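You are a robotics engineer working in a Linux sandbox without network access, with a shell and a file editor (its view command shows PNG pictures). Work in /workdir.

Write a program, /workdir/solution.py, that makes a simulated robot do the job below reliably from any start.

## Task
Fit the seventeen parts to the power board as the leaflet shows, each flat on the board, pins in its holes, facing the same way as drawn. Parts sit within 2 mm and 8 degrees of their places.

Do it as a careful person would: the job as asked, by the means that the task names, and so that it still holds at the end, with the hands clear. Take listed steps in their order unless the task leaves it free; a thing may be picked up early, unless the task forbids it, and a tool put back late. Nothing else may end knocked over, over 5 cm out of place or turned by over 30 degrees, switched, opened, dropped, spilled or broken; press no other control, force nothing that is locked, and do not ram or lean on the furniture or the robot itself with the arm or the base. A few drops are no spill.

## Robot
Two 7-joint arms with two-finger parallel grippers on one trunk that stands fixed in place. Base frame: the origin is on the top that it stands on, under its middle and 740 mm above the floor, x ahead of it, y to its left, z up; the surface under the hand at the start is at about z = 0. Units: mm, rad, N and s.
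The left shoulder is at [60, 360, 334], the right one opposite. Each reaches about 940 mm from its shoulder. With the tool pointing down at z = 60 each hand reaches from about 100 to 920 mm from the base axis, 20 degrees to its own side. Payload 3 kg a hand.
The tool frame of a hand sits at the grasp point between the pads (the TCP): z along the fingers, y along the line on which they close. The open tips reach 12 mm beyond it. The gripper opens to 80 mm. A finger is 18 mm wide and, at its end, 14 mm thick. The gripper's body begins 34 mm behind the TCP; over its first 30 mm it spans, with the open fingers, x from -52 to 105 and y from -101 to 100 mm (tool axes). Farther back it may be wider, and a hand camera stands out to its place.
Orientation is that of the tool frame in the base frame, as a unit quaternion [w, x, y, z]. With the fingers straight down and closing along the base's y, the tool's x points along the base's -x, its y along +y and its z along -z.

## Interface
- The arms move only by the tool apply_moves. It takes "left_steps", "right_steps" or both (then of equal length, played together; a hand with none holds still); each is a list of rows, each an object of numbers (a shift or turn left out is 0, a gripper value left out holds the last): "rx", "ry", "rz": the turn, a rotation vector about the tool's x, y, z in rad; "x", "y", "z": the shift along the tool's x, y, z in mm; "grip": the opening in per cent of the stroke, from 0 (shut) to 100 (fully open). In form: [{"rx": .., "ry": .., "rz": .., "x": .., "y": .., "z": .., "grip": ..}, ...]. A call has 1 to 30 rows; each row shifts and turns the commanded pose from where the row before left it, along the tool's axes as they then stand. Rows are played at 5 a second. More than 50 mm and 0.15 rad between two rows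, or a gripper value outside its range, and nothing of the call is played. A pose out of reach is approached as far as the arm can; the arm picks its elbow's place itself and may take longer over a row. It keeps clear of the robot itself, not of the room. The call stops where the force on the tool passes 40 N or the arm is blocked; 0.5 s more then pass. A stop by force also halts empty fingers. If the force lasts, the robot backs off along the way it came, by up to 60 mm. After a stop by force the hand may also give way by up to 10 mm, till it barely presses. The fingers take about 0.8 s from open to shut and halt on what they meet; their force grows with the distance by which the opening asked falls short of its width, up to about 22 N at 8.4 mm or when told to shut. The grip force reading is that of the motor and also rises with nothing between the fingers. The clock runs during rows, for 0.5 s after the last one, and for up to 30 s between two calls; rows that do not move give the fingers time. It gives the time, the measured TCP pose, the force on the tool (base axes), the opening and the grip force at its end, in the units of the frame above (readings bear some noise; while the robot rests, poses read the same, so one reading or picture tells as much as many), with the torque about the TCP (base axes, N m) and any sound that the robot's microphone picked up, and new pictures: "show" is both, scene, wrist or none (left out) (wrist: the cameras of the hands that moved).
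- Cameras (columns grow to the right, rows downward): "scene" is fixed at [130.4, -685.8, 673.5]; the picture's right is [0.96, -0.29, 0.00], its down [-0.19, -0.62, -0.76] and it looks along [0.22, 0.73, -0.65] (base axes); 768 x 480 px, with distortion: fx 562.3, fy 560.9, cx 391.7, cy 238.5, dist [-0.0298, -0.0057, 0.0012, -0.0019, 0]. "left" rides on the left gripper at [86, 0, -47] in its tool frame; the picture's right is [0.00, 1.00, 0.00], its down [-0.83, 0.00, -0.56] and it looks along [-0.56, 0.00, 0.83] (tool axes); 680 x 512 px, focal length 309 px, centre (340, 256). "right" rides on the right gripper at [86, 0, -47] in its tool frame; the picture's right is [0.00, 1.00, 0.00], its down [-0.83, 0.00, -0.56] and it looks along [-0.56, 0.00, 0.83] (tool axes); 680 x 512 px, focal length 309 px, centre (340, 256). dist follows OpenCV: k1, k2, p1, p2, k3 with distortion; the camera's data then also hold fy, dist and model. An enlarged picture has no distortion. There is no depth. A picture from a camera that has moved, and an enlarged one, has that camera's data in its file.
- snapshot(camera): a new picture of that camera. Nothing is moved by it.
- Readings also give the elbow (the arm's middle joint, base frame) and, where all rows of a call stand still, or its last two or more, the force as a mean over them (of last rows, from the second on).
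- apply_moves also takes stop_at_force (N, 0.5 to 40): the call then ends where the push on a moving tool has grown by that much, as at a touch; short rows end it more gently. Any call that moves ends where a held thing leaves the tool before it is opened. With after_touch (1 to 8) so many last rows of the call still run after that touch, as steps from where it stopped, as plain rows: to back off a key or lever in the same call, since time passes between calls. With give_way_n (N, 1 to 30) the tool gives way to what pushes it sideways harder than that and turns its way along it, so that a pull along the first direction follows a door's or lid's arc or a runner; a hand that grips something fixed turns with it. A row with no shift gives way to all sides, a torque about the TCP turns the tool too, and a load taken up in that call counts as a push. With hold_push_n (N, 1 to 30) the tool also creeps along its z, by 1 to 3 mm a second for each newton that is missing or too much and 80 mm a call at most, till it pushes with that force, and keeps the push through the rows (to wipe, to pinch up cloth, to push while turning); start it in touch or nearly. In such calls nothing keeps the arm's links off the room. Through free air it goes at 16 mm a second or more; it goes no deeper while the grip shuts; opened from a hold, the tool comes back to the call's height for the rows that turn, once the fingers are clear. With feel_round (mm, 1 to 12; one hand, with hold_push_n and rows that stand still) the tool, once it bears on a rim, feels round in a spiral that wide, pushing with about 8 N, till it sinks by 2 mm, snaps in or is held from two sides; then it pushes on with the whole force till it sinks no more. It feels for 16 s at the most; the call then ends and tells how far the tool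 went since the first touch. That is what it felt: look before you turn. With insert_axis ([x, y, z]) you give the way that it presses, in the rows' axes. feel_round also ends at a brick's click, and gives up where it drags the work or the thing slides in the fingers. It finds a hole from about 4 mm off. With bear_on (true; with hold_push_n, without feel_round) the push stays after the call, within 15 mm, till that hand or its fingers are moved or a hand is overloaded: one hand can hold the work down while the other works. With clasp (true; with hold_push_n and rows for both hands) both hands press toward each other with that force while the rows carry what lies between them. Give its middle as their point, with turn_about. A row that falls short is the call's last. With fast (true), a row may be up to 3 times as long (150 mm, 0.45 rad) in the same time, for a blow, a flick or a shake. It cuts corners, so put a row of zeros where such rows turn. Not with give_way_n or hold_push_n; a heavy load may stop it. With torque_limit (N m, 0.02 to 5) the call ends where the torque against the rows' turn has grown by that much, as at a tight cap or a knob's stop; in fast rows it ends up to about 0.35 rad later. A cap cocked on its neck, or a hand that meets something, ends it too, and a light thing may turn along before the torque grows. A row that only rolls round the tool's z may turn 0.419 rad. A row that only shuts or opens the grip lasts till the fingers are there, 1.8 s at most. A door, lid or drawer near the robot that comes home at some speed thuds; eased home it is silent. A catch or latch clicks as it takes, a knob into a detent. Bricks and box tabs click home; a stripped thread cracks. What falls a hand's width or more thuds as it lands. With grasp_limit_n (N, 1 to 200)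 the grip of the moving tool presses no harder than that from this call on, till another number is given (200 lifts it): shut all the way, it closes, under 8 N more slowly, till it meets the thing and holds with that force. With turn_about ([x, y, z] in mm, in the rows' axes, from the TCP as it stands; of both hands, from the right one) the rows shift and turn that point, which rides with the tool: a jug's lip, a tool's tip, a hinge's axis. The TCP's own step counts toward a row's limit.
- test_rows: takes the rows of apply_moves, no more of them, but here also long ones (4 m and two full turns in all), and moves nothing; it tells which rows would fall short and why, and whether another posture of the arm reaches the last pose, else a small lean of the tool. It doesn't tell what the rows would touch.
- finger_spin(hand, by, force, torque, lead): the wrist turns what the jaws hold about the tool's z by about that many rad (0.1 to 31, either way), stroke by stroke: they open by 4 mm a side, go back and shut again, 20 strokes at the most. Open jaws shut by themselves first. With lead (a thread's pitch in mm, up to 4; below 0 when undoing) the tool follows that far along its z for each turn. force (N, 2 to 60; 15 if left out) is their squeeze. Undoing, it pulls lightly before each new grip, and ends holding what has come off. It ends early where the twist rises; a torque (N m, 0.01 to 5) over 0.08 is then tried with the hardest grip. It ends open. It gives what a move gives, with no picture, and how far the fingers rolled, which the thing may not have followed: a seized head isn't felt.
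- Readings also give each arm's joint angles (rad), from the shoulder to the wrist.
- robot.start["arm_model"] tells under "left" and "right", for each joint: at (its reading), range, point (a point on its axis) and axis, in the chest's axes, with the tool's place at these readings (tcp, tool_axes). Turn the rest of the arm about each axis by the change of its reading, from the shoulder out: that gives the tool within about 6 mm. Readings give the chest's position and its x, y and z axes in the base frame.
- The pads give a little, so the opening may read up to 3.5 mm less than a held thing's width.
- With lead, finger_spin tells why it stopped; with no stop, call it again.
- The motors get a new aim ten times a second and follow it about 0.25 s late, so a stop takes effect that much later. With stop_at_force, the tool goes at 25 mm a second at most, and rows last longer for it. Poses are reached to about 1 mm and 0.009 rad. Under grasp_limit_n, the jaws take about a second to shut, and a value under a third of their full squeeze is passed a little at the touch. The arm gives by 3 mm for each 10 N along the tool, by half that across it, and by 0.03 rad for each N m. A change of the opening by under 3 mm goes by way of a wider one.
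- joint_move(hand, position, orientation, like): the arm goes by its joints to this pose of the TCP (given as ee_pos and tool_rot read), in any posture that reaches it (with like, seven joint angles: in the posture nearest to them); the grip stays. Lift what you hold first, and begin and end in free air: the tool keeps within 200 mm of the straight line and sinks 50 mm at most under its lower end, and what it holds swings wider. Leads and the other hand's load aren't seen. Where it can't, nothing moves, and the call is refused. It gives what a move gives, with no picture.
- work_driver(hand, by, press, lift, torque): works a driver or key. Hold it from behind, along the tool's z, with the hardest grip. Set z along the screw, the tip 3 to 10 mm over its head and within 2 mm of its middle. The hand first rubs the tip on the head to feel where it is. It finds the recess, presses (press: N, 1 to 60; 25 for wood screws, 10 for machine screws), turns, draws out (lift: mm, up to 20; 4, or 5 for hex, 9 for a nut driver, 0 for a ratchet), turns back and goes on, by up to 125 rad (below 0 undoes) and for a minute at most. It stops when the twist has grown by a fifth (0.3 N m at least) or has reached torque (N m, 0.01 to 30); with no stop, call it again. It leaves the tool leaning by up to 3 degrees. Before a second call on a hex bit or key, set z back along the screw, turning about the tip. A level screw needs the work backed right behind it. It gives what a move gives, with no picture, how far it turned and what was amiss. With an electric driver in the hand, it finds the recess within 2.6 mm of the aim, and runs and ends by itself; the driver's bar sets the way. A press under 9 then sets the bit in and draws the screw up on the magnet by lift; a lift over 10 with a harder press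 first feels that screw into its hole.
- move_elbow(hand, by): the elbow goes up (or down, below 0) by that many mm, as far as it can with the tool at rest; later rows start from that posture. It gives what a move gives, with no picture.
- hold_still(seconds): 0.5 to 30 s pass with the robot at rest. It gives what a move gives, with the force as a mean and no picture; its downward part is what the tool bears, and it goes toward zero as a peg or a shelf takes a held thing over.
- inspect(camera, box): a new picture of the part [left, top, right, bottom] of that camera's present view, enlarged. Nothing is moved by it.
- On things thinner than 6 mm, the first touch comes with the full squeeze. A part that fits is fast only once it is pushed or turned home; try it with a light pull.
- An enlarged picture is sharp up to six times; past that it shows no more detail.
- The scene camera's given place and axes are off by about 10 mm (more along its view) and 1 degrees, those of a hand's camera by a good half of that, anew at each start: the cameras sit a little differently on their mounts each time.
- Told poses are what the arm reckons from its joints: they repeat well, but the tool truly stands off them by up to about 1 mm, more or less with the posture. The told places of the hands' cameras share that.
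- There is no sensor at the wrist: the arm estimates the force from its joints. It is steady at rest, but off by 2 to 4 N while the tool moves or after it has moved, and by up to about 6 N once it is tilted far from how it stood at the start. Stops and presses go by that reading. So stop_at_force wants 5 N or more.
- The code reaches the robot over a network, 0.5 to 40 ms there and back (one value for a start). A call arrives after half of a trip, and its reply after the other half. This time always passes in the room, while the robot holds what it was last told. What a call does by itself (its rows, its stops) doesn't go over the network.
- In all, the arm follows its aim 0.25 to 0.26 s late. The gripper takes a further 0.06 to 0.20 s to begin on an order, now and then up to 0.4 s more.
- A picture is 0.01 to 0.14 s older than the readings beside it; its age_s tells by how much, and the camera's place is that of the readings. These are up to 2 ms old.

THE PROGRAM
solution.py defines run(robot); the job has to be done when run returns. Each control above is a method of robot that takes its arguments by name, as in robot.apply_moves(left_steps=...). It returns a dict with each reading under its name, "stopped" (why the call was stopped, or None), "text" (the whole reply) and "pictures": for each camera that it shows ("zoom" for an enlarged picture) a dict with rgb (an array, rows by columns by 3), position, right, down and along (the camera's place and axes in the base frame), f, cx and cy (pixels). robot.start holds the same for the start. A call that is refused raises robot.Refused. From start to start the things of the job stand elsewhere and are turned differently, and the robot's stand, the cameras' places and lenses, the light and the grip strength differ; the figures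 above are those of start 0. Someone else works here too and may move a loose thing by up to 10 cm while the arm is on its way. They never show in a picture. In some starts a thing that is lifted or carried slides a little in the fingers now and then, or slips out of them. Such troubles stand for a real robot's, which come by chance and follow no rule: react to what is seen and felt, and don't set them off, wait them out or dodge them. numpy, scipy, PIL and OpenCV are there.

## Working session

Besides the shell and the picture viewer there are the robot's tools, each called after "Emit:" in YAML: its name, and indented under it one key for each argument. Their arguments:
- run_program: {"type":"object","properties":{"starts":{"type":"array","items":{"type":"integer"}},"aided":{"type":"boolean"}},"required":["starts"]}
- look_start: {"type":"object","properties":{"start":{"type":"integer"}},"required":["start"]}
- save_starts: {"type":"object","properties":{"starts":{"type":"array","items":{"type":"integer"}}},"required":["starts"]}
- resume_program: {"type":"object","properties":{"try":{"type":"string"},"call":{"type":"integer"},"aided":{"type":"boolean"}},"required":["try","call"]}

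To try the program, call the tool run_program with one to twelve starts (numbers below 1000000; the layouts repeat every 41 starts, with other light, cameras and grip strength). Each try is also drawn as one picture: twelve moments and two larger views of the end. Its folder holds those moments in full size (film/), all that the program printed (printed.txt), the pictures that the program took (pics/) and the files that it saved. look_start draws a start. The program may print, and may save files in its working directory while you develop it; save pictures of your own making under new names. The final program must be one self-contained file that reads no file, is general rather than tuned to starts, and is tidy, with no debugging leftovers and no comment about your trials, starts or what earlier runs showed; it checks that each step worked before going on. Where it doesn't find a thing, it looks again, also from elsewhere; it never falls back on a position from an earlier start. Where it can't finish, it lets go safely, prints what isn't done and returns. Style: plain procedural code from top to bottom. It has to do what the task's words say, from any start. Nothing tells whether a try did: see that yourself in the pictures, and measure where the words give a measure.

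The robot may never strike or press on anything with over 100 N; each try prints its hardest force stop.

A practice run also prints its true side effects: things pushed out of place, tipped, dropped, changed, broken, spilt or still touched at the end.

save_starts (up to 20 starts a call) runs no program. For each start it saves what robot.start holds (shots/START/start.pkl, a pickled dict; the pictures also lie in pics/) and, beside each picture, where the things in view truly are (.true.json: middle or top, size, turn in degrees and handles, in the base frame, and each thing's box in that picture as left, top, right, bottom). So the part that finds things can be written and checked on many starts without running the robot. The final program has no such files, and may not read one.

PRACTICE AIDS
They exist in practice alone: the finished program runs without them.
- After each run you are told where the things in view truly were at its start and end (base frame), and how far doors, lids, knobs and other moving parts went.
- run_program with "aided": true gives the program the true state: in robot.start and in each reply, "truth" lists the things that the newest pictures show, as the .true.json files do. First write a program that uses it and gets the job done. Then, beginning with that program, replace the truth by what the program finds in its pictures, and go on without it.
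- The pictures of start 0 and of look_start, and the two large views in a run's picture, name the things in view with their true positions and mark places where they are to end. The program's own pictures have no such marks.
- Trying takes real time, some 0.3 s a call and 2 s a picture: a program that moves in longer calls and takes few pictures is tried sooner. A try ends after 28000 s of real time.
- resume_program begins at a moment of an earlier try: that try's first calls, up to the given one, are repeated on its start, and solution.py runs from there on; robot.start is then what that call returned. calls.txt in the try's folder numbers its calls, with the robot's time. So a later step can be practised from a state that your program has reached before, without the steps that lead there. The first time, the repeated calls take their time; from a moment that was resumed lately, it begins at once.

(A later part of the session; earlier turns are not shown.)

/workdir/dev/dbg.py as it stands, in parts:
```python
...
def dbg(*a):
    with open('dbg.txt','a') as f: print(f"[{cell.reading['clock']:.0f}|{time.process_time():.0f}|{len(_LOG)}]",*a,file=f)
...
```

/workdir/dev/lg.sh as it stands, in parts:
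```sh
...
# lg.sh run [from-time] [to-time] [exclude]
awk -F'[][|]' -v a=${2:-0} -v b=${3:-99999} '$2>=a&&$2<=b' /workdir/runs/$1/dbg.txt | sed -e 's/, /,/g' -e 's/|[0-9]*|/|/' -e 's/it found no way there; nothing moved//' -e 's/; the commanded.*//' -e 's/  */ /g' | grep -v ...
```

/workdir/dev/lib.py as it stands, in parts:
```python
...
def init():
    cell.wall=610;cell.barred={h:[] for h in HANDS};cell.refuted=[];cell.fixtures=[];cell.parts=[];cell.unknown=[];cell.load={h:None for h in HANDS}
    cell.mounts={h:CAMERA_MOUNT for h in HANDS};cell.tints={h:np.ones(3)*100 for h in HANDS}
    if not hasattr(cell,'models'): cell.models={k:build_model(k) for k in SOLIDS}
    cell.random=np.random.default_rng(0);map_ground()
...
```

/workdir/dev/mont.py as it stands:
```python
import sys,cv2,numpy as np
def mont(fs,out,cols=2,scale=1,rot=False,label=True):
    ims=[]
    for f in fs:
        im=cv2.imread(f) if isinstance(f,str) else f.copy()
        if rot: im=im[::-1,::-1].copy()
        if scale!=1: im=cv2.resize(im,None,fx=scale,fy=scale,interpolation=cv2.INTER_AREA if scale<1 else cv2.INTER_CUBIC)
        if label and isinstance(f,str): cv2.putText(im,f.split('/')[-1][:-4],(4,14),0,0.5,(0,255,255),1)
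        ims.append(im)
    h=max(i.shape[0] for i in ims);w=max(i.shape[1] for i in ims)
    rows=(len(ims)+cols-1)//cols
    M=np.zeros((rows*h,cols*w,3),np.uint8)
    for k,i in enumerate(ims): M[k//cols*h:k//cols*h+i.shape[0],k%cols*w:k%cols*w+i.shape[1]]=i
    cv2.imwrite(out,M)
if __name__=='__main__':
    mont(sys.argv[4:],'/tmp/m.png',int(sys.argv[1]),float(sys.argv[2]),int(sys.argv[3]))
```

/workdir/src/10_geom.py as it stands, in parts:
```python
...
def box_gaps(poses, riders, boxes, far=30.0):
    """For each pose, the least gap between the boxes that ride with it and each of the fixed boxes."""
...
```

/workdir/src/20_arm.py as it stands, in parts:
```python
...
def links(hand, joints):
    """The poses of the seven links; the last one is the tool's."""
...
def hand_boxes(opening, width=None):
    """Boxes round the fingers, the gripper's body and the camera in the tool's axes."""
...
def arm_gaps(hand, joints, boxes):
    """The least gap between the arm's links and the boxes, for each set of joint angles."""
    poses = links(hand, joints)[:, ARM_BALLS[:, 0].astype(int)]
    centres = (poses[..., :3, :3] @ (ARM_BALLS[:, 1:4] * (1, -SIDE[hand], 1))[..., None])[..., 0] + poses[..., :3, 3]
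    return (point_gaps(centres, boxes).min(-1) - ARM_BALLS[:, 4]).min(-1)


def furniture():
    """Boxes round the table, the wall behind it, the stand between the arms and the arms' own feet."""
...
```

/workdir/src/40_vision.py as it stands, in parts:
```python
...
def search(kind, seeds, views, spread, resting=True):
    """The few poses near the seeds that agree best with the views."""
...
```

Emit:
run_program:
  starts: [0,1,3,4,5,6,7,8,9,10,11]
  aided: true

```text
start 0: the program ran to its end; ended at 1406 s after 1066 calls; force stops 0; side effects: none; picture: runs/014_start0/film.png
truly, at the start (base frame, mm): heat sink middle [253.0, 431.0, 16.0], turned 28.0 degrees; heat sink middle [474.0, 347.0, 7.0], turned 95.0 degrees; transformer middle [321.0, 476.0, 18.0], turned -9.0 degrees; striped relay middle [221.0, 307.0, 10.0], turned -38.0 degrees; striped relay middle [201.0, 382.0, 11.0], turned -106.0 degrees; striped relay middle [173.0, 234.0, 11.0], turned -25.0 degrees; terminal block middle [359.0, 227.0, 7.0], turned 32.0 degrees; terminal block middle [201.0, 418.0, 7.0], turned 86.0 degrees; terminal block middle [233.0, 236.0, 7.0], turned -13.0 degrees; can capacitor middle [171.0, -71.0, 11.0], turned -46.0 degrees; can capacitor middle [353.0, -247.0, 32.0], turned -155.0 degrees; ring choke middle [368.0, -327.0, 15.0], turned 51.0 degrees; film capacitor middle [217.0, -90.0, 6.0], turned 90.0 degrees; film capacitor middle [221.0, 75.0, 6.0], turned 116.0 degrees; round buzzer middle [419.0, -212.0, 8.0], turned -76.0 degrees; wide white socket middle [225.0, 147.0, 10.0], turned 64.0 degrees
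truly, at the end (base frame, mm): heat sink middle [253.0, 431.0, 16.0], turned 28.0 degrees; heat sink middle [474.0, 347.0, 7.0], turned 95.0 degrees; transformer middle [321.0, 476.0, 18.0], turned -9.0 degrees; striped relay middle [312.0, 86.0, 30.0], turned -90.0 degrees; striped relay middle [312.0, 124.0, 30.0], turned -90.0 degrees; striped relay middle [312.0, 162.0, 30.0], turned -90.0 degrees; terminal block middle [263.0, 86.0, 30.0], turned -90.0 degrees; terminal block middle [372.0, 393.0, 25.0], turned 91.0 degrees; terminal block middle [263.0, 162.0, 30.0], turned -90.0 degrees; can capacitor middle [171.0, -71.0, 11.0], turned -46.0 degrees; can capacitor middle [334.0, -237.0, 32.0], turned -120.0 degrees; ring choke middle [312.0, 48.0, 35.0], turned 91.0 degrees; film capacitor middle [201.0, -91.0, 6.0], turned -54.0 degrees; film capacitor middle [221.0, 75.0, 6.0], turned 116.0 degrees; round buzzer middle [315.0, 12.0, 28.0], turned -93.0 degrees; wide white socket middle [286.0, -25.0, 28.0], turned 90.0 degrees
limit
1406 227 311

start 1: the program ran to its end; ended at 1400 s after 991 calls; force stops 0; side effects: pw mains0 is still touched; picture: runs/014_start1/film.png
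truly, at the start (base frame, mm): heat sink middle [304.0, 472.0, 7.0], turned -177.0 degrees; heat sink middle [146.0, 67.0, 7.0], turned 51.0 degrees; transformer middle [248.0, 441.0, 18.0], turned 84.0 degrees; striped relay middle [361.0, 231.0, 11.0], turned -137.0 degrees; striped relay middle [187.0, 230.0, 8.0], turned -103.0 degrees; striped relay middle [361.0, 331.0, 11.0], turned -114.0 degrees; terminal block middle [152.0, 191.0, 7.0], turned -95.0 degrees; terminal block middle [376.0, 294.0, 11.0], turned -69.0 degrees; can capacitor middle [149.0, -253.0, 11.0], turned -114.0 degrees; can capacitor middle [378.0, -98.0, 11.0], turned 94.0 degrees; ring choke middle [387.0, -223.0, 15.0], turned -61.0 degrees; film capacitor middle [285.0, -332.0, 6.0], turned -118.0 degrees; film capacitor middle [121.0, -10.0, 6.0], turned 64.0 degrees; round buzzer middle [150.0, -212.0, 8.0], turned -110.0 degrees; wide white socket middle [387.0, 35.0, 9.0], turned 47.0 degrees; small red socket middle [158.0, -69.0, 5.0], turned -107.0 degrees
truly, at the end (base frame, mm): heat sink middle [146.0, 67.0, 7.0], turned 51.0 degrees; transformer middle [311.0, 48.0, 45.0], turned -90.0 degrees; striped relay middle [262.0, 124.0, 30.0], turned -90.0 degrees; striped relay middle [262.0, 86.0, 30.0], turned -91.0 degrees; striped relay middle [222.0, 131.0, 39.0], turned -141.0 degrees; terminal block middle [213.0, 162.0, 30.0], turned -90.0 degrees; terminal block middle [213.0, 86.0, 30.0], turned -90.0 degrees; can capacitor middle [149.0, -253.0, 11.0], turned -114.0 degrees; can capacitor middle [378.0, -98.0, 11.0], turned 94.0 degrees; ring choke middle [262.0, 48.0, 35.0], turned -90.0 degrees; film capacitor middle [217.0, 16.0, 32.0], turned -88.0 degrees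; film capacitor middle [217.0, 48.0, 32.0], turned -90.0 degrees; round buzzer middle [265.0, 12.0, 28.0], turned -93.0 degrees; wide white socket middle [236.0, -25.0, 28.0], turned 90.0 degrees; small red socket middle [207.0, -25.0, 28.0], turned -89.0 degrees; leaflet middle [535.0, 143.0, 133.0], turned -92.0 degrees
limit
1400 176 244

start 3: the program ran to its end; ended at 1402 s after 983 calls; force stops 0; side effects: none; picture: runs/014_start3/film.png
truly, at the start (base frame, mm): heat sink middle [315.0, 279.0, 25.0], turned 58.0 degrees; heat sink middle [241.0, 362.0, 7.0], turned 119.0 degrees; transformer middle [308.0, 360.0, 18.0], turned 3.0 degrees; striped relay middle [171.0, 249.0, 11.0], turned 115.0 degrees; striped relay middle [418.0, -72.0, 11.0], turned -1.0 degrees; striped relay middle [365.0, 361.0, 11.0], turned 150.0 degrees; terminal block middle [434.0, 42.0, 7.0], turned -53.0 degrees; terminal block middle [210.0, -6.0, 7.0], turned -162.0 degrees; terminal block middle [180.0, 74.0, 7.0], turned -85.0 degrees; can capacitor middle [278.0, -199.0, 11.0], turned 0.0 degrees; can capacitor middle [163.0, -282.0, 11.0], turned -37.0 degrees; ring choke middle [211.0, -174.0, 15.0], turned 150.0 degrees; film capacitor middle [216.0, -303.0, 6.0], turned 19.0 degrees; film capacitor middle [262.0, -418.0, 6.0], turned 176.0 degrees; round buzzer middle [191.0, -216.0, 8.0], turned 122.0 degrees; wide white socket middle [227.0, -76.0, 9.0], turned -106.0 degrees
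truly, at the end (base frame, mm): heat sink middle [311.0, 278.0, 25.0], turned 56.0 degrees; heat sink middle [241.0, 362.0, 7.0], turned 119.0 degrees; transformer middle [361.0, -52.0, 37.0], turned -90.0 degrees; striped relay middle [312.0, -14.0, 30.0], turned -90.0 degrees; striped relay middle [312.0, 62.0, 30.0], turned -90.0 degrees; striped relay middle [312.0, 24.0, 30.0], turned -90.0 degrees; terminal block middle [263.0, -14.0, 30.0], turned -90.0 degrees; terminal block middle [263.0, 24.0, 30.0], turned -90.0 degrees; terminal block middle [263.0, 62.0, 30.0], turned -90.0 degrees; can capacitor middle [278.0, -199.0, 11.0], turned 0.0 degrees; can capacitor middle [155.0, -185.0, 11.0], turned 69.0 degrees; ring choke middle [312.0, -52.0, 35.0], turned 90.0 degrees; film capacitor middle [267.0, -84.0, 32.0], turned -89.0 degrees; film capacitor middle [267.0, -52.0, 32.0], turned -90.0 degrees; round buzzer middle [315.0, -88.0, 28.0], turned 91.0 degrees; wide white socket middle [286.0, -125.0, 28.0], turned 88.0 degrees
limit
1402 187 253

start 4: the program ran to its end; ended at 1401 s after 923 calls; force stops 1, the hardest at 40 N; side effects: none; picture: runs/014_start4/film.png
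truly, at the start (base frame, mm): heat sink middle [98.0, 132.0, 7.0], turned 145.0 degrees; heat sink middle [282.0, 71.0, 21.0], turned -17.0 degrees; transformer middle [83.0, -31.0, 18.0], turned -56.0 degrees; striped relay middle [316.0, -7.0, 11.0], turned -71.0 degrees; striped relay middle [327.0, 108.0, 11.0], turned 165.0 degrees; terminal block middle [358.0, 184.0, 7.0], turned -72.0 degrees; terminal block middle [305.0, 158.0, 9.0], turned 75.0 degrees; terminal block middle [128.0, 84.0, 7.0], turned 162.0 degrees; can capacitor middle [106.0, -173.0, 11.0], turned -89.0 degrees; can capacitor middle [335.0, -268.0, 11.0], turned 57.0 degrees; ring choke middle [217.0, -445.0, 15.0], turned -37.0 degrees; film capacitor middle [330.0, -430.0, 6.0], turned -161.0 degrees; film capacitor middle [321.0, -70.0, 6.0], turned 167.0 degrees; round buzzer middle [327.0, -136.0, 8.0], turned 21.0 degrees; wide white socket middle [93.0, -225.0, 9.0], turned -76.0 degrees; small red socket middle [180.0, -237.0, 9.0], turned -37.0 degrees
truly, at the end (base frame, mm): transformer middle [83.0, -31.0, 18.0], turned -56.0 degrees; terminal block middle [258.0, -271.0, 25.0], turned -58.0 degrees; can capacitor middle [72.0, -89.0, 11.0], turned 4.0 degrees; can capacitor middle [335.0, -268.0, 11.0], turned 57.0 degrees; ring choke middle [217.0, -445.0, 15.0], turned -37.0 degrees; film capacitor middle [330.0, -430.0, 6.0], turned -161.0 degrees; film capacitor middle [321.0, -70.0, 6.0], turned 167.0 degrees; round buzzer middle [215.0, -138.0, 28.0], turned -90.0 degrees; wide white socket middle [186.0, -175.0, 28.0], turned -90.0 degrees; small red socket middle [182.0, -237.0, 9.0], turned -35.0 degrees
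limit
1401 266 210

start 5: the program ran to its end; ended at 1401 s after 1041 calls; force stops 0; side effects: none; picture: runs/014_start5/film.png
truly, at the start (base frame, mm): heat sink middle [221.0, 304.0, 15.0], turned -175.0 degrees; heat sink middle [397.0, 428.0, 7.0], turned 110.0 degrees; transformer middle [269.0, 405.0, 18.0], turned -167.0 degrees; striped relay middle [197.0, 233.0, 11.0], turned -116.0 degrees; striped relay middle [430.0, 371.0, 11.0], turned -30.0 degrees; striped relay middle [213.0, 377.0, 11.0], turned 20.0 degrees; terminal block middle [313.0, 178.0, 7.0], turned -178.0 degrees; terminal block middle [422.0, 270.0, 7.0], turned -110.0 degrees; terminal block middle [443.0, 185.0, 7.0], turned -85.0 degrees; can capacitor middle [434.0, -302.0, 11.0], turned 92.0 degrees; ring choke middle [460.0, -217.0, 15.0], turned 161.0 degrees; film capacitor middle [418.0, -90.0, 6.0], turned 23.0 degrees; film capacitor middle [183.0, 31.0, 6.0], turned -126.0 degrees; round buzzer middle [444.0, -266.0, 8.0], turned -124.0 degrees; wide white socket middle [348.0, -374.0, 9.0], turned 88.0 degrees; small red socket middle [199.0, -86.0, 9.0], turned 0.0 degrees
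truly, at the end (base frame, mm): heat sink middle [217.0, 281.0, 12.0], turned -180.0 degrees; heat sink middle [397.0, 428.0, 7.0], turned 110.0 degrees; transformer middle [361.0, -2.0, 37.0], turned -90.0 degrees; striped relay middle [312.0, 74.0, 30.0], turned -90.0 degrees; striped relay middle [312.0, 112.0, 30.0], turned -90.0 degrees; striped relay middle [312.0, 36.0, 30.0], turned -90.0 degrees; terminal block middle [263.0, 112.0, 30.0], turned -90.0 degrees; terminal block middle [263.0, 36.0, 30.0], turned -89.0 degrees; terminal block middle [263.0, 74.0, 30.0], turned -90.0 degrees; can capacitor middle [324.0, -77.0, 38.0], turned -89.0 degrees; can capacitor middle [364.0, -55.0, 38.0], turned -92.0 degrees; ring choke middle [312.0, -2.0, 35.0], turned 90.0 degrees; film capacitor middle [267.0, -34.0, 32.0], turned -90.0 degrees; film capacitor middle [267.0, -2.0, 32.0], turned 91.0 degrees; round buzzer middle [315.0, -38.0, 28.0], turned -87.0 degrees; wide white socket middle [286.0, -75.0, 28.0], turned -90.0 degrees
limit
1401 133 253

start 6: the program ran to its end; ended at 1402 s after 916 calls; force stops 0; side effects: none; picture: runs/014_start6/film.png
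truly, at the start (base frame, mm): heat sink middle [438.0, 345.0, 16.0], turned -70.0 degrees; heat sink middle [195.0, 387.0, 7.0], turned -85.0 degrees; transformer middle [180.0, 69.0, 18.0], turned -40.0 degrees; striped relay middle [184.0, 264.0, 11.0], turned 85.0 degrees; striped relay middle [216.0, 256.0, 8.0], turned 29.0 degrees; striped relay middle [183.0, 137.0, 11.0], turned -41.0 degrees; terminal block middle [373.0, 178.0, 7.0], turned 94.0 degrees; terminal block middle [209.0, 325.0, 7.0], turned 144.0 degrees; terminal block middle [471.0, 292.0, 7.0], turned -64.0 degrees; can capacitor middle [435.0, -296.0, 11.0], turned 89.0 degrees; can capacitor middle [441.0, -159.0, 11.0], turned 93.0 degrees; ring choke middle [363.0, -173.0, 7.0], turned 179.0 degrees; film capacitor middle [213.0, -175.0, 6.0], turned -86.0 degrees; film capacitor middle [192.0, -92.0, 6.0], turned 136.0 degrees; round buzzer middle [238.0, -251.0, 8.0], turned 115.0 degrees; wide white socket middle [183.0, -144.0, 9.0], turned 149.0 degrees
truly, at the end (base frame, mm): heat sink middle [438.0, 344.0, 16.0], turned -70.0 degrees; heat sink middle [195.0, 387.0, 7.0], turned -85.0 degrees; transformer middle [180.0, 69.0, 18.0], turned -40.0 degrees; striped relay middle [184.0, 264.0, 11.0], turned 85.0 degrees; striped relay middle [216.0, 256.0, 8.0], turned 29.0 degrees; striped relay middle [183.0, 137.0, 11.0], turned -41.0 degrees; terminal block middle [263.0, 112.0, 30.0], turned -89.0 degrees; terminal block middle [207.0, 322.0, 7.0], turned 128.0 degrees; terminal block middle [263.0, 36.0, 30.0], turned -90.0 degrees; can capacitor middle [435.0, -296.0, 11.0], turned 89.0 degrees; can capacitor middle [441.0, -159.0, 11.0], turned 93.0 degrees; ring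 choke middle [363.0, -173.0, 7.0], turned 179.0 degrees; film capacitor middle [213.0, -175.0, 6.0], turned -86.0 degrees; film capacitor middle [192.0, -92.0, 6.0], turned 136.0 degrees; round buzzer middle [315.0, -38.0, 28.0], turned 89.0 degrees; wide white socket middle [286.0, -75.0, 28.0], turned -90.0 degrees
limit
1402 387 313

start 7: the program ran to its end; ended at 1401 s after 1084 calls; force stops 0; side effects: none; picture: runs/014_start7/film.png
truly, at the start (base frame, mm): heat sink middle [435.0, 101.0, 7.0], turned 100.0 degrees; heat sink middle [199.0, 92.0, 15.0], turned -108.0 degrees; transformer middle [399.0, 418.0, 18.0], turned -144.0 degrees; striped relay middle [348.0, 431.0, 11.0], turned 1.0 degrees; striped relay middle [163.0, 227.0, 11.0], turned 173.0 degrees; striped relay middle [190.0, 19.0, 11.0], turned 67.0 degrees; terminal block middle [458.0, 310.0, 7.0], turned 156.0 degrees; terminal block middle [199.0, 148.0, 7.0], turned 68.0 degrees; terminal block middle [172.0, 81.0, 7.0], turned 162.0 degrees; can capacitor middle [163.0, -186.0, 11.0], turned 136.0 degrees; can capacitor middle [288.0, -363.0, 11.0], turned 68.0 degrees; ring choke middle [191.0, -272.0, 15.0], turned -174.0 degrees; film capacitor middle [405.0, -210.0, 6.0], turned -176.0 degrees; film capacitor middle [403.0, -161.0, 6.0], turned -40.0 degrees; round buzzer middle [366.0, -383.0, 8.0], turned 174.0 degrees; wide white socket middle [228.0, -165.0, 22.0], turned -140.0 degrees
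truly, at the end (base frame, mm): heat sink middle [363.0, 108.0, 41.0], turned -90.0 degrees; heat sink middle [195.0, 93.0, 7.0], turned -107.0 degrees; transformer middle [361.0, -2.0, 37.0], turned -90.0 degrees; striped relay middle [312.0, 74.0, 30.0], turned -90.0 degrees; striped relay middle [312.0, 36.0, 30.0], turned -90.0 degrees; striped relay middle [312.0, 112.0, 30.0], turned -90.0 degrees; terminal block middle [263.0, 36.0, 30.0], turned -90.0 degrees; terminal block middle [263.0, 112.0, 30.0], turned -89.0 degrees; terminal block middle [263.0, 74.0, 30.0], turned -90.0 degrees; can capacitor middle [364.0, -55.0, 38.0], turned -90.0 degrees; can capacitor middle [324.0, -77.0, 38.0], turned -93.0 degrees; ring choke middle [312.0, -2.0, 35.0], turned 90.0 degrees; film capacitor middle [267.0, -34.0, 32.0], turned 91.0 degrees; film capacitor middle [267.0, -2.0, 32.0], turned 90.0 degrees; round buzzer middle [315.0, -38.0, 28.0], turned 87.0 degrees; wide white socket middle [286.0, -75.0, 28.0], turned -90.0 degrees
limit
1401 202 306

start 8: the program ran to its end; ended at 1371 s after 1103 calls; force stops 0; side effects: none; picture: runs/014_start8/film.png
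truly, at the start (base frame, mm): heat sink middle [341.0, 407.0, 7.0], turned -34.0 degrees; heat sink middle [431.0, 154.0, 7.0], turned 67.0 degrees; transformer middle [413.0, -17.0, 18.0], turned -87.0 degrees; striped relay middle [256.0, 183.0, 8.0], turned -101.0 degrees; striped relay middle [245.0, 407.0, 11.0], turned -114.0 degrees; striped relay middle [210.0, 226.0, 11.0], turned 158.0 degrees; terminal block middle [316.0, 188.0, 9.0], turned 180.0 degrees; terminal block middle [416.0, 298.0, 7.0], turned 120.0 degrees; terminal block middle [429.0, 49.0, 7.0], turned -146.0 degrees; can capacitor middle [348.0, -389.0, 11.0], turned -170.0 degrees; can capacitor middle [418.0, -220.0, 11.0], turned -115.0 degrees; ring choke middle [251.0, -356.0, 15.0], turned 55.0 degrees; film capacitor middle [189.0, -56.0, 6.0], turned 68.0 degrees; film capacitor middle [222.0, -166.0, 6.0], turned 90.0 degrees; round buzzer middle [190.0, -119.0, 8.0], turned -161.0 degrees; wide white socket middle [214.0, 37.0, 9.0], turned 148.0 degrees
truly, at the end (base frame, mm): heat sink middle [363.0, 108.0, 41.0], turned -90.0 degrees; heat sink middle [363.0, 54.0, 41.0], turned -90.0 degrees; transformer middle [361.0, -2.0, 37.0], turned -90.0 degrees; striped relay middle [312.0, 36.0, 30.0], turned -90.0 degrees; striped relay middle [312.0, 74.0, 30.0], turned -90.0 degrees; striped relay middle [312.0, 112.0, 30.0], turned -91.0 degrees; terminal block middle [263.0, 112.0, 30.0], turned -89.0 degrees; terminal block middle [263.0, 36.0, 30.0], turned -89.0 degrees; terminal block middle [263.0, 74.0, 30.0], turned -90.0 degrees; can capacitor middle [364.0, -55.0, 38.0], turned -90.0 degrees; can capacitor middle [324.0, -77.0, 38.0], turned -89.0 degrees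; ring choke middle [312.0, -2.0, 35.0], turned 90.0 degrees; film capacitor middle [267.0, -34.0, 32.0], turned 90.0 degrees; film capacitor middle [267.0, -2.0, 32.0], turned -89.0 degrees; round buzzer middle [315.0, -38.0, 28.0], turned -89.0 degrees; wide white socket middle [286.0, -75.0, 28.0], turned -89.0 degrees
All seventeen parts are fitted.
1371 137 291

start 9: the program ran to its end; ended at 1401 s after 918 calls; force stops 0; side effects: none; picture: runs/014_start9/film.png
truly, at the start (base frame, mm): heat sink middle [472.0, 193.0, 7.0], turned 125.0 degrees; heat sink middle [311.0, 275.0, 19.0], turned -150.0 degrees; transformer middle [271.0, 82.0, 18.0], turned -173.0 degrees; striped relay middle [243.0, 288.0, 11.0], turned 35.0 degrees; striped relay middle [217.0, 37.0, 11.0], turned 154.0 degrees; striped relay middle [181.0, 166.0, 11.0], turned -59.0 degrees; terminal block middle [408.0, 280.0, 7.0], turned -179.0 degrees; terminal block middle [187.0, 275.0, 7.0], turned 17.0 degrees; terminal block middle [185.0, 2.0, 7.0], turned 87.0 degrees; can capacitor middle [421.0, 18.0, 11.0], turned 91.0 degrees; can capacitor middle [215.0, -248.0, 11.0], turned 89.0 degrees; ring choke middle [210.0, -105.0, 15.0], turned 160.0 degrees; film capacitor middle [343.0, -236.0, 10.0], turned 79.0 degrees; film capacitor middle [215.0, -308.0, 6.0], turned 82.0 degrees; round buzzer middle [168.0, -254.0, 8.0], turned 95.0 degrees; wide white socket middle [395.0, -499.0, 9.0], turned -30.0 degrees
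truly, at the end (base frame, mm): heat sink middle [310.0, 275.0, 19.0], turned -152.0 degrees; transformer middle [271.0, 82.0, 18.0], turned -174.0 degrees; striped relay middle [312.0, -64.0, 30.0], turned -90.0 degrees; striped relay middle [312.0, 12.0, 30.0], turned -90.0 degrees; striped relay middle [312.0, -26.0, 30.0], turned -90.0 degrees; terminal block middle [263.0, -64.0, 30.0], turned -90.0 degrees; terminal block middle [263.0, -26.0, 30.0], turned -89.0 degrees; terminal block middle [263.0, 12.0, 30.0], turned -90.0 degrees; can capacitor middle [421.0, 18.0, 11.0], turned 91.0 degrees; can capacitor middle [215.0, -248.0, 11.0], turned 89.0 degrees; ring choke middle [312.0, -102.0, 35.0], turned 89.0 degrees; film capacitor middle [267.0, -102.0, 32.0], turned 91.0 degrees; film capacitor middle [214.0, -316.0, 6.0], turned 82.0 degrees; round buzzer middle [315.0, -138.0, 28.0], turned -88.0 degrees; wide white socket middle [286.0, -175.0, 28.0], turned -89.0 degrees; small red socket middle [257.0, -175.0, 28.0], turned -90.0 degrees
limit
1401 139 235

start 10: the program ran to its end; ended at 1401 s after 1010 calls; force stops 1, the hardest at 40 N; side effects: none; picture: runs/014_start10/film.png
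truly, at the start (base frame, mm): heat sink middle [450.0, 386.0, 7.0], turned -169.0 degrees; heat sink middle [447.0, 332.0, 7.0], turned 148.0 degrees; transformer middle [175.0, 198.0, 18.0], turned -126.0 degrees; striped relay middle [313.0, 409.0, 11.0], turned 113.0 degrees; striped relay middle [375.0, 181.0, 8.0], turned -117.0 degrees; striped relay middle [223.0, 189.0, 8.0], turned 21.0 degrees; terminal block middle [220.0, 9.0, 7.0], turned 149.0 degrees; terminal block middle [195.0, 96.0, 7.0], turned 28.0 degrees; terminal block middle [414.0, 245.0, 7.0], turned 100.0 degrees; can capacitor middle [423.0, 16.0, 11.0], turned -89.0 degrees; can capacitor middle [343.0, -338.0, 16.0], turned 173.0 degrees; ring choke middle [417.0, -135.0, 15.0], turned 171.0 degrees; film capacitor middle [151.0, -159.0, 6.0], turned 32.0 degrees; film capacitor middle [181.0, -200.0, 26.0], turned 149.0 degrees; round buzzer middle [429.0, -342.0, 8.0], turned -98.0 degrees; wide white socket middle [147.0, -80.0, 9.0], turned 131.0 degrees
truly, at the end (base frame, mm): heat sink middle [450.0, 386.0, 7.0], turned -169.0 degrees; heat sink middle [447.0, 332.0, 7.0], turned 148.0 degrees; transformer middle [361.0, -2.0, 37.0], turned -91.0 degrees; striped relay middle [312.0, 112.0, 30.0], turned -90.0 degrees; striped relay middle [375.0, 180.0, 8.0], turned -15.0 degrees; striped relay middle [312.0, 74.0, 30.0], turned -90.0 degrees; terminal block middle [263.0, 112.0, 30.0], turned -91.0 degrees; terminal block middle [263.0, 36.0, 30.0], turned -92.0 degrees; terminal block middle [263.0, 74.0, 30.0], turned -90.0 degrees; can capacitor middle [423.0, 16.0, 11.0], turned -89.0 degrees; can capacitor middle [342.0, -338.0, 16.0], turned 170.0 degrees;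 ring choke middle [312.0, -2.0, 35.0], turned -90.0 degrees; film capacitor middle [267.0, -34.0, 32.0], turned 90.0 degrees; film capacitor middle [267.0, -2.0, 32.0], turned -90.0 degrees; round buzzer middle [315.0, -38.0, 28.0], turned -88.0 degrees; wide white socket middle [286.0, -75.0, 28.0], turned -90.0 degrees
limit
1401 150 270

start 11: the program ran to its end; ended at 1404 s after 1043 calls; force stops 2, the hardest at 50 N; side effects: pw pad left was pushed out of place; picture: runs/014_start11/film.png
truly, at the start (base frame, mm): heat sink middle [208.0, -232.0, 7.0], turned 42.0 degrees; heat sink middle [427.0, -130.0, 7.0], turned 28.0 degrees; transformer middle [197.0, -335.0, 18.0], turned 22.0 degrees; striped relay middle [209.0, -68.0, 11.0], turned -46.0 degrees; striped relay middle [322.0, -34.0, 24.0], turned 27.0 degrees; striped relay middle [465.0, -116.0, 11.0], turned -27.0 degrees; terminal block middle [411.0, -369.0, 7.0], turned 106.0 degrees; terminal block middle [341.0, -222.0, 7.0], turned -174.0 degrees; terminal block middle [232.0, -6.0, 7.0], turned 12.0 degrees; can capacitor middle [207.0, -522.0, 11.0], turned 61.0 degrees; can capacitor middle [167.0, -424.0, 11.0], turned -15.0 degrees; ring choke middle [176.0, -682.0, 15.0], turned -15.0 degrees; film capacitor middle [173.0, -630.0, 6.0], turned -66.0 degrees; film capacitor middle [463.0, -633.0, 6.0], turned 140.0 degrees; round buzzer middle [353.0, -756.0, 8.0], turned 117.0 degrees; wide white socket middle [393.0, -755.0, 9.0], turned 81.0 degrees
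truly, at the end (base frame, mm): heat sink middle [196.0, -249.0, 7.0], turned 41.0 degrees; heat sink middle [427.0, -130.0, 7.0], turned 28.0 degrees; transformer middle [197.0, -335.0, 18.0], turned 22.0 degrees; striped relay middle [313.0, -48.0, 8.0], turned 96.0 degrees; striped relay middle [312.0, -288.0, 30.0], turned -90.0 degrees; terminal block middle [263.0, -326.0, 30.0], turned -90.0 degrees; terminal block middle [263.0, -364.0, 30.0], turned -90.0 degrees; terminal block middle [263.0, -288.0, 30.0], turned -90.0 degrees; can capacitor middle [207.0, -522.0, 11.0], turned 61.0 degrees; can capacitor middle [167.0, -424.0, 11.0], turned -15.0 degrees; film capacitor middle [173.0, -630.0, 6.0], turned -66.0 degrees; film capacitor middle [463.0, -633.0, 6.0], turned 140.0 degrees; round buzzer middle [315.0, -438.0, 28.0], turned 91.0 degrees; wide white socket middle [286.0, -475.0, 28.0], turned -90.0 degrees; small red socket middle [257.0, -475.0, 28.0], turned -90.0 degrees; pink kitting pad middle [293.0, -157.0, 19.0], turned -90.0 degrees
limit
1404 227 320
```

```bash
cd /workdir; cat > dev/sm.py <<'E'
import sys,re,glob
for run in sorted(glob.glob(f'/workdir/runs/{sys.argv[1]}_*'),key=lambda r:int(r.split('start')[-1])):
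    out='';t=0
    for l in open(run+'/dbg.txt'):
        m=re.match(r'\[(\d+)\|',l)
        if not m: continue
        t=int(m[1]);l=l[l.index(']')+2:]
        for k,c in (('pick_up True','p'),('pick_up False','X'),('examine False','E'),('set_down True','d'),('set_down False','D'),('insert FAILED','I'),('feel_for','f'),('is_seated True','s'),('is_seated False','Z'),('survey','V'),('move_part NO','N'),('REFUSED','R'),('find_way NONE','w'),('SHORT','h'),('plan_end None','0'),('free_from','L')):
            if l.startswith(k): out+=c
        if 'left the tool' in l: out+='!'
        if 'passed its limit' in l or 'blocked' in l: out+='#'
        if l.startswith('fill'): out+=f"{'=' if 'True' in l else '≠'}{l.split(chr(39))[1][:3]}{t} "
    print(run.split('start')[-1]+':',re.sub(r'(.)\1{3,}',lambda m:f'{m[1]}*{len(m[0])}',out))
E
python3 dev/sm.py 014
```

```text
0: VwXps=buz155 pRdps=whi227 pdps=red297 pdps=ter381 wXpdps=ter458 wXwXwXwXwXRRXwXwXwXNRRXpdpd≠ter634 wXwXwXwXwXwXXpZ=rel726 ps=rel760 wXRRXRRRXwXwXw*4pdpwIwIwIRspwIspwIwIspRs=rel970 ps=cho1002 X*12≠fil1247 X*7
1: VRRRXwXps=buz188 pdpIfIdps=whi333 pdps=red393 wXpRdps=ter481 RRXpfhfhIspRs=ter614 pdpdpdpdwXwXXpdpdpwDdpdpd≠ter896 ps=rel926 ps=rel953 wwXwXRRXwXwXwXwXpRRdpfZ=rel1163 pfs=cho1200 pdps=fil1278 RXpfs=fil1366 pR
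3: VwXwXwXps=buz175 pdpRIRIdpIRs=whi282 RRXwXwXRXwXNRXRXNwXNRXwXNpdNE≠red584 pdps=ter649 pdpsps=ter759 pdpffhIZEpwDRdpfspRfs=ter1037 ps=rel1066 ps=rel1099 pwIwIwIwIwDwDRRXwXwXps=rel1194 ps=cho1224 pfs=fil1274 wXpfs=fil1345 ps=tra1379 wX
4: VpRdps=buz206 ps=whi260 wXwXwXXRRXwX*7≠red606 pRdw*97XpRdw*97Xw*97Xw*97XwwpdwX#XwXps=ter807 pdpdpdpdpdpdpdpdpdpdpspwDRRDwIwDwDwD≠ter1176 pdRXpdwXpdpdpdwXwX
5: Vps=buz151 pRdps=whi227 pdps=red304 pdp!Ipfs=ter408 pdps=ter474 pdpfZpRs=ter600 RRXwXps=rel648 pRs=rel690 wXpRRIRs=rel747 ps=cho776 pdps=fil844 pdpfs=fil923 pRfs=tra965 pRRRs=can1014 pfs=can1066 X*10
6: VwXRXwXpdpfs=buz234 pdpI0VEVEEVEVEEVEEVEE≠whi975 wXwXwXRRXRRXhhXhhXhhXhhXwXwXwX≠red1178 RRXpdpZ=ter1266 pRRs=ter1311 wXRRXwXRRXwXpwDwDwDwDwDwD
7: Vps=buz156 ps=whi181 ps=red216 pdps=ter278 pZ=ter326 pdpfswXpRs=ter441 ps=rel476 wXps=rel519 wwXwXwXRRXwXwXps=rel594 pRs=cho633 pdps=fil705 pdps=fil765 ps=tra803 RXpdp!IpRs=can903 pRRDdps=can990 pdpZVEVEVE
8: Vps=buz148 pdpRs=whi228 pdps=red288 ps=ter320 pdpRs=ter379 pdpspRRs=ter482 pRIRI0ps=rel550 wpRs=rel598 pdpfZEps=rel718 wXps=cho760 pdps=fil824 ps=fil867 p!IVpdp!Ip!DVpdps=tra1177 ps=can1216 ps=can1250 ps=hea1291 pdps=hea1366 
9: VwXwXwXwXpdpfs=buz224 pRdps=whi298 wwp!Ipffs=red393 RRXpdps=ter478 ps=ter514 RRpwDwDwDwDwDdpffIffIffIswXpwIffIfhfhIffhIfhfhIRspfs=ter1021 ps=rel1060 ps=rel1097 wXwXwXwXps=rel1171 ps=cho1210 ps=fil1244 RRXwXRXwXwXwwwXwwXwX
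10: Vpfs=buz159 pdpIdps=whi273 ps=red313 pdpZ=ter385 Epdpdps=ter484 pdpffIffIffIspRs=ter740 ps=rel779 pwDdps=rel861 X*12≠rel1174 ps=cho1200 pRRs=fil1248 pdpRRffs=fil1339 pRZ=tra1389 
11: wVwXwXps=buz170 pdpfs=whi243 pdps=red305 pdpfspwIspRRfs=ter439 wpdpfspwIwIspRIIRspRIspdpffIsps=ter753 pRIIspRRIRIspRRRIRIRRspIIspIIspwIdpZ=ter1041 !Xp#I#IZhXps=rel1128 EEEXE*5XEE≠rel1396 
```

```bash
cd /workdir; cat runs/014_*/dbg.txt | grep 'find_way NONE' | awk 'NR%1==0' | sed -e 's/, /,/g' -e 's/^[^ ]* find_way NONE//' -e 's/  */ /g' | uniq -w 45 | shuf -n 16 --random-source=solution.py; echo; cat runs/014_*/dbg.txt | grep 'REFUSED' | sed -e 's/, /,/g' -e 's/^[^ ]* REFUSED [0-9]* joint_move//' -e 's/it found no way there; nothing moved//' | shuf -n 26 --random-source=solution.py
```

```text
 left [0.54,0.35,0.45,2.79,2.5,-0.42,0.35] [1.09,0.37,-0.23,2.53,2.22,-0.31,-0.85] [187.5 274. 58.1] [371.1 201.2 71.5]
 right [0.59,0.14,-0.25,2.81,0.73,0.76,0.18] [0.6,0.29,0.53,2.81,2.49,-0.34,0.35] [ 293.2 -232.4 53.9] [ 180.4 -234.3 56.5]
 left [-0.39,0.2,0.85,2.78,-0.22,0.84,0.17] [0.93,0.4,0.39,2.72,2.53,-0.5,0.23] [274.9 235.5 62.3] [163.3 225.4 59. ]
 right [0.59,0.06,-0.17,2.93,-0.51,0.71,-0.15] [1.5,0.65,-0.97,2.76,-2.54,-0.5,-1.26] [ 268.9 -306.6 56.6] [ 188.9 -320.3 55. ]
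 right [-0.6,0.27,1.11,2.73,2.42,-0.38,-1.44] [-0.53,0.26,1.03,2.71,2.48,-0.37,-3.08] [ 294.5 -285.4 87. ] [ 297.1 -283.5 86.6]
 left [-0.35,0.13,-0.11,2.82,0.04,0.78,-0.02] [0.11,0.39,-0.39,2.7,-2.77,-0.48,-3.44] [269.8 466. 54.1] [213.1 376.5 61.6]
 left [1.08,0.52,0.05,1.86,-0.11,0.47,-2.99] [-2.47,-0.69,-2.45,1.61,-0.5,1.02,-1.64] [ 358.7 -270.6 174.3] [ 288. -287.7 189.6]
 left [-0.38,0.29,0.8,2.66,2.48,-0.34,1.02] [0.84,0.11,-0.0,2.8,0.04,0.24,-2.34] [313.9 300.4 73.5] [311.6 86.6 76.2]
 right [-0.43,0.24,1.22,2.77,2.47,-0.36,-2.77] [0.9,0.39,0.34,2.77,2.52,-0.46,0.26] [ 250.8 -232.3 90.7] [ 167.5 -256.3 58.3]
 left [0.44,0.09,0.4,2.87,-0.21,0.79,0.0] [0.95,0.35,-0.81,2.83,-2.49,-0.32,-0.93] [211.6 201.2 59.1] [210.8 311.9 53.1]
 right [0.65,0.09,0.4,2.89,-0.04,0.76,0.06] [1.45,0.53,-0.83,2.75,-2.53,-0.5,-0.89] [ 158.4 -173.6 55.4] [ 170.5 -274.2 54. ]
 left [0.28,0.0,0.23,2.96,0.32,0.46,0.21] [-0.99,0.66,1.11,2.69,2.5,-0.46,-1.56] [284.8 227. 63.6] [250.7 295.9 59.6]
 left [0.32,0.31,0.76,2.84,2.48,-0.38,0.59] [0.72,0.26,0.29,2.64,0.45,0.1,-1.02] [170. 249.5 61.8] [312. -12.6 77.3]
 right [-0.04,0.14,-0.35,2.76,0.16,0.85,-0.02] [-0.18,0.31,0.52,2.76,2.49,-0.37,0.26] [ 297.6 -454.2 63.7] [ 250.9 -356. 58.8]
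 left [-0.36,0.13,0.34,2.83,-0.06,0.78,0.05] [0.3,0.36,-0.82,2.81,-2.49,-0.33,-0.97] [290.5 358.8 55.1] [214.4 420.2 52.4]
 right [-0.39,-0.08,-0.02,2.87,0.07,0.95,0.05] [-0.77,0.6,0.99,2.73,2.52,-0.48,-1.92] [ 270.8 -441.9 103.5] [ 210.7 -306.4 54.5]

  left [0.36,-0.14,0.19,2.43,-0.82,1.1,-1.59] [0.84,0.16,0.36,2.72,-1.65,0.74,-3.56] [254.0,36.0,79.0]
  left [0.82,0.42,-1.16,2.81,-2.37,-0.39,1.64] [1.17,0.29,-1.31,2.88,-2.06,-0.25,1.61] [294.0,341.0,69.0]
  left [0.51,-0.04,0.44,2.48,1.26,0.55,-1.0] [0.12,0.37,0.92,2.8,2.49,-0.36,-2.1] [164.0,226.0,59.0]
  left [-0.97,0.55,1.01,2.68,2.49,-0.51,-1.95] [-0.74,0.46,0.73,2.75,2.52,-0.47,-2.45] [208.0,388.0,54.0]
  right [-0.49,0.47,0.75,2.81,-2.36,-0.1,0.57] [-0.65,0.57,0.95,2.8,-1.2,-0.02,0.34] [302.0,-83.0,81.0]
  left [-0.88,0.22,1.14,2.78,2.47,-0.33,-2.77] [-0.94,0.41,1.08,2.78,2.49,-0.38,-2.29] [248.0,341.0,66.0]
  right [1.52,0.33,-0.68,2.74,-2.53,-0.35,-0.64] [1.37,0.13,-0.51,2.59,-1.9,0.1,-1.29] [300.0,-5.0,117.0]
  left [0.33,-0.04,0.41,2.46,1.25,0.54,-1.09] [-0.03,0.37,0.91,2.77,2.49,-0.37,-2.09] [196.0,233.0,59.0]
  left [-0.02,0.17,0.45,2.84,1.88,0.02,-1.94] [-0.13,0.29,0.71,2.84,2.5,-0.34,-2.6] [212.0,314.0,61.0]
  left [-0.68,0.22,0.02,2.82,-2.38,-0.25,0.38] [1.02,0.28,-0.16,2.54,-0.47,0.23,1.32] [361.0,-3.0,79.0]
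  left [-0.88,0.22,1.14,2.78,2.47,-0.33,-2.77] [-0.99,0.6,1.03,2.77,2.51,-0.43,-1.81] [210.0,326.0,54.0]
  right [0.09,-0.12,-0.52,2.49,-1.24,0.59,-2.29] [1.03,0.19,-1.08,2.84,-2.48,-0.26,-2.26] [263.0,-326.0,76.0]
  right [0.0,0.23,0.97,2.79,2.44,-0.29,-2.54] [0.44,0.34,0.77,2.76,2.47,-0.32,-2.18] [161.0,-188.0,53.0]
  left [0.72,-0.04,0.18,2.47,1.26,0.52,-2.4] [0.56,0.36,0.43,2.79,2.51,-0.41,-2.78] [188.0,273.0,54.0]
  right [0.97,0.27,-0.69,2.85,-2.5,-0.34,-0.48] [0.76,-0.09,-0.35,2.5,-1.25,0.55,-0.48] [540.0,-181.0,248.0]
  right [0.82,0.01,-0.29,2.83,-1.25,0.08,0.22] [1.15,0.21,-1.03,2.8,-2.48,-0.3,-0.52] [265.0,-289.0,79.0]
  right [1.87,0.14,-1.12,2.83,-1.55,0.13,-3.3] [2.1,0.44,-1.22,2.64,-2.42,-0.14,-2.88] [280.0,-124.0,78.0]
  left [-0.14,0.24,1.38,2.8,2.46,-0.38,-1.87] [0.34,0.32,0.72,2.8,2.5,-0.37,-2.59] [176.0,239.0,59.0]
  right [0.83,0.39,-0.77,2.51,-2.45,-0.43,1.03] [0.71,0.18,-0.58,2.42,-1.84,0.04,-0.04] [547.0,-230.0,159.0]
  left [1.17,0.6,0.05,1.85,-0.69,0.83,0.59] [1.18,0.53,0.13,2.01,-1.08,0.98,-0.02] [305.0,-169.0,101.0]
  right [-1.94,0.62,0.9,2.88,-2.53,-0.33,-2.74] [-1.79,0.88,0.59,2.8,-2.46,-0.17,-3.04] [279.0,-342.0,53.0]
  left [0.93,0.82,0.34,1.76,-0.53,-0.16,-3.05] [0.99,0.97,0.29,1.7,-0.39,-0.24,-3.2] [257.0,-378.0,74.0]
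  right [-0.79,0.26,1.12,2.75,2.42,-0.36,-2.66] [-0.49,0.4,0.9,2.8,2.49,-0.36,-1.94] [217.0,-308.0,54.0]
  right [0.41,-0.14,-0.78,2.92,-1.31,0.46,0.52] [0.96,0.27,-1.21,2.87,-1.72,0.02,0.82] [340.0,-412.0,56.0]
  left [-1.4,0.46,1.22,2.72,2.06,-0.36,-1.35] [-0.69,0.15,0.74,2.83,1.2,0.06,-0.68] [407.0,388.0,71.0]
  right [-0.54,0.05,0.01,2.85,-1.03,0.0,-1.04] [0.14,0.12,-0.57,2.68,-2.42,-0.29,0.48] [354.0,-404.0,103.0]
```

```bash
cd /workdir; grep -m2 joint_move runs/014_start0/calls.txt | cut -c1-400; grep -i -m1 refus runs/014_start0/calls.txt | cut -c1-400; cat > /tmp/a.py <<'E'
exec(open('/workdir/dev/lib.py').read())
import re
init();F=furniture();rows=[]
for f in sorted(glob.glob('/workdir/runs/014_*/dbg.txt')):
    for l in open(f):
        m=re.search(r'REFUSED (\d+) joint_move.* (left|right) (\[.*?\]) (\[.*?\])',l)
        if m:
            h,a,b=m[2],np.array(eval(m[3])),np.array(eval(m[4]))
            if np.abs(a-b).max()<0.7: rows.append((h,a,b))
print(len(rows))
for h,a,b in rows:
    T=links(h,b)[6];ag=np.array([arm_gaps(h,b[None],[x])[0] for x in F[2:]]);hg=box_gaps(T[None],hand_boxes(30),F[2:],200)[0]
    print(h[0],b,T[:3,3].round(),'arm',round(ag.min()),ag.argmin(),'hand',round(hg.min()),hg.argmin())
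E
python3 /tmp/a.py | sed 's/  */ /g' | head -48
```

```text
5 7.1 s joint_move
6 8.0 s joint_move
41
l [-0.64 0.35 0.58 2.79 2.49 -0.36 -2.62] [216. 416. 51.] arm 33 6 hand -2 5
l [-0.2 0.38 0.47 2.78 2.54 -0.48 -2.8 ] [202. 380. 63.] arm 36 6 hand 8 5
l [-0.39 0.36 0.86 2.81 2.49 -0.36 -2.21] [218. 310. 57.] arm 28 6 hand 3 5
l [-0.13 0.29 0.71 2.84 2.5 -0.34 -2.6 ] [213. 313. 60.] arm 19 6 hand 3 5
r [-0.12 0.53 0.18 2.71 -2.73 -0.49 -3.4 ] [ 160. -261. 58.] arm 44 10 hand 9 7
l [-1.12 0.4 0.62 2.76 2.51 -0.43 -2.62] [176. 471. 53.] arm 43 6 hand -1 5
l [ 0.22 0.29 0.99 2.78 2.46 -0.38 -2.45] [171. 189. 75.] arm 43 6 hand 31 5
r [-1.79 0.88 0.59 2.8 -2.46 -0.17 -3.04] [ 279. -344. 53.] arm 22 10 hand 4 10
r [ 0.96 0.27 -1.21 2.87 -1.72 0.02 0.82] [ 340. -413. 56.] arm -4 10 hand 51 10
r [-1.13 0.47 0.47 2.76 -2.5 -0.42 -2.88] [ 261. -329. 79.] arm 42 10 hand -25 10
r [-1.13 0.46 0.48 2.76 -2.5 -0.42 -2.87] [ 263. -329. 81.] arm 43 10 hand -24 10
r [-1.01 0.31 0.5 2.82 -2.48 -0.32 0.39] [ 261. -327. 78.] arm 27 10 hand -25 10
r [-1.01 0.31 0.5 2.82 -2.48 -0.31 0.39] [ 262. -328. 77.] arm 26 10 hand -25 10
l [ 1.18 0.53 0.13 2.01 -1.08 0.98 -0.02] [ 308. -168. 102.] arm -6 10 hand 53 10
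l [ 1.18 0.51 0.14 2.01 -1.07 1.01 -0.02] [ 307. -169. 115.] arm -11 10 hand 50 10
r [ 0.1 0.39 -0.31 2.82 -2.52 -0.41 -0.42] [ 184. -319. 53.] arm 22 10 hand 7 10
r [-0.75 0.58 0.95 2.79 2.52 -0.46 -1.92] [ 183. -317. 53.] arm 32 10 hand 9 10
r [-0.27 0.41 0.78 2.77 2.5 -0.41 -2.33] [ 214. -305. 54.] arm 40 10 hand 8 9
l [ 0.87 0.84 0.5 1.85 -0.13 0.24 -0.7 ] [ 190. -319. 55.] arm 18 10 hand 5 10
r [-0.25 0.4 0.78 2.77 2.5 -0.4 -2.32] [ 216. -300. 54.] arm 40 10 hand 10 9
l [ 0.1 0.28 1.05 2.8 2.48 -0.37 -2.23] [175. 200. 76.] arm 36 6 hand 27 5
l [ 1.16 0.13 0.21 2.26 0.14 0.38 -0.32] [ 180. -231. 253.] arm 4 2 hand -25 10
r [ 0.48 -0.08 -0.92 2.88 -1.77 0.17 -0.72] [ 377. -437. 105.] arm -5 10 hand 52 10
l [ 0.99 0.97 0.29 1.7 -0.39 -0.24 -3.2 ] [ 256. -377. 71.] arm 66 10 hand -30 10
l [-0.03 0.37 0.91 2.77 2.49 -0.37 -2.09] [197. 232. 60.] arm 42 6 hand 15 5
l [ 0.17 0.16 0.31 2.62 1.88 -0.01 -2.42] [444. 246. 99.] arm 59 6 hand 115 6
l [-0.74 0.46 0.73 2.75 2.52 -0.47 -2.45] [208. 388. 53.] arm 46 6 hand 2 5
r [ 0.37 0.4 0.36 2.82 2.51 -0.41 0.37] [ 185. -331. 52.] arm 22 10 hand 3 10
r [ 0.05 0.39 -0.36 2.82 -2.51 -0.41 -0.36] [ 189. -336. 53.] arm 22 10 hand 2 10
l [-0.94 0.41 1.08 2.78 2.49 -0.38 -2.29] [247. 343. 66.] arm 39 6 hand 21 5
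l [-0.02 0.39 0.57 2.77 2.51 -0.43 -2.61] [211. 322. 54.] arm 39 6 hand 9 5
l [-0.03 0.31 0.71 2.78 2.5 -0.38 -2.36] [226. 285. 63.] arm 38 6 hand 18 5
l [ 0.12 0.37 0.92 2.8 2.49 -0.36 -2.1 ] [165. 223. 59.] arm 32 6 hand 4 5
r [ 0.44 0.34 0.77 2.76 2.47 -0.32 -2.18] [ 161. -188. 53.] arm 44 10 hand 30 9
r [ 1.37 0.13 -0.51 2.59 -1.9 0.1 -1.29] [300. -3. 119.] arm 59 10 hand 104 1
l [ 1.18 0.29 -1.32 2.88 -2.06 -0.24 1.6 ] [294. 343. 69.] arm 6 6 hand 42 6
l [ 1.17 0.29 -1.31 2.88 -2.06 -0.25 1.61] [292. 341. 69.] arm 6 6 hand 42 6
l [ 0.56 0.36 0.43 2.79 2.51 -0.41 -2.78] [187. 274. 55.] arm 33 6 hand 14 6
l [ 0.4 0.45 0.76 2.7 2.52 -0.49 -2.43] [157. 210. 58.] arm 61 6 hand 26 5
r [-0.64 0.33 1.01 2.77 2.46 -0.36 -2.3 ] [ 261. -315. 69.] arm 45 10 hand 36 9
r [-0.27 0.34 0.78 2.82 2.49 -0.34 -2.31] [ 215. -310. 55.] arm 25 10 hand 1 9
```

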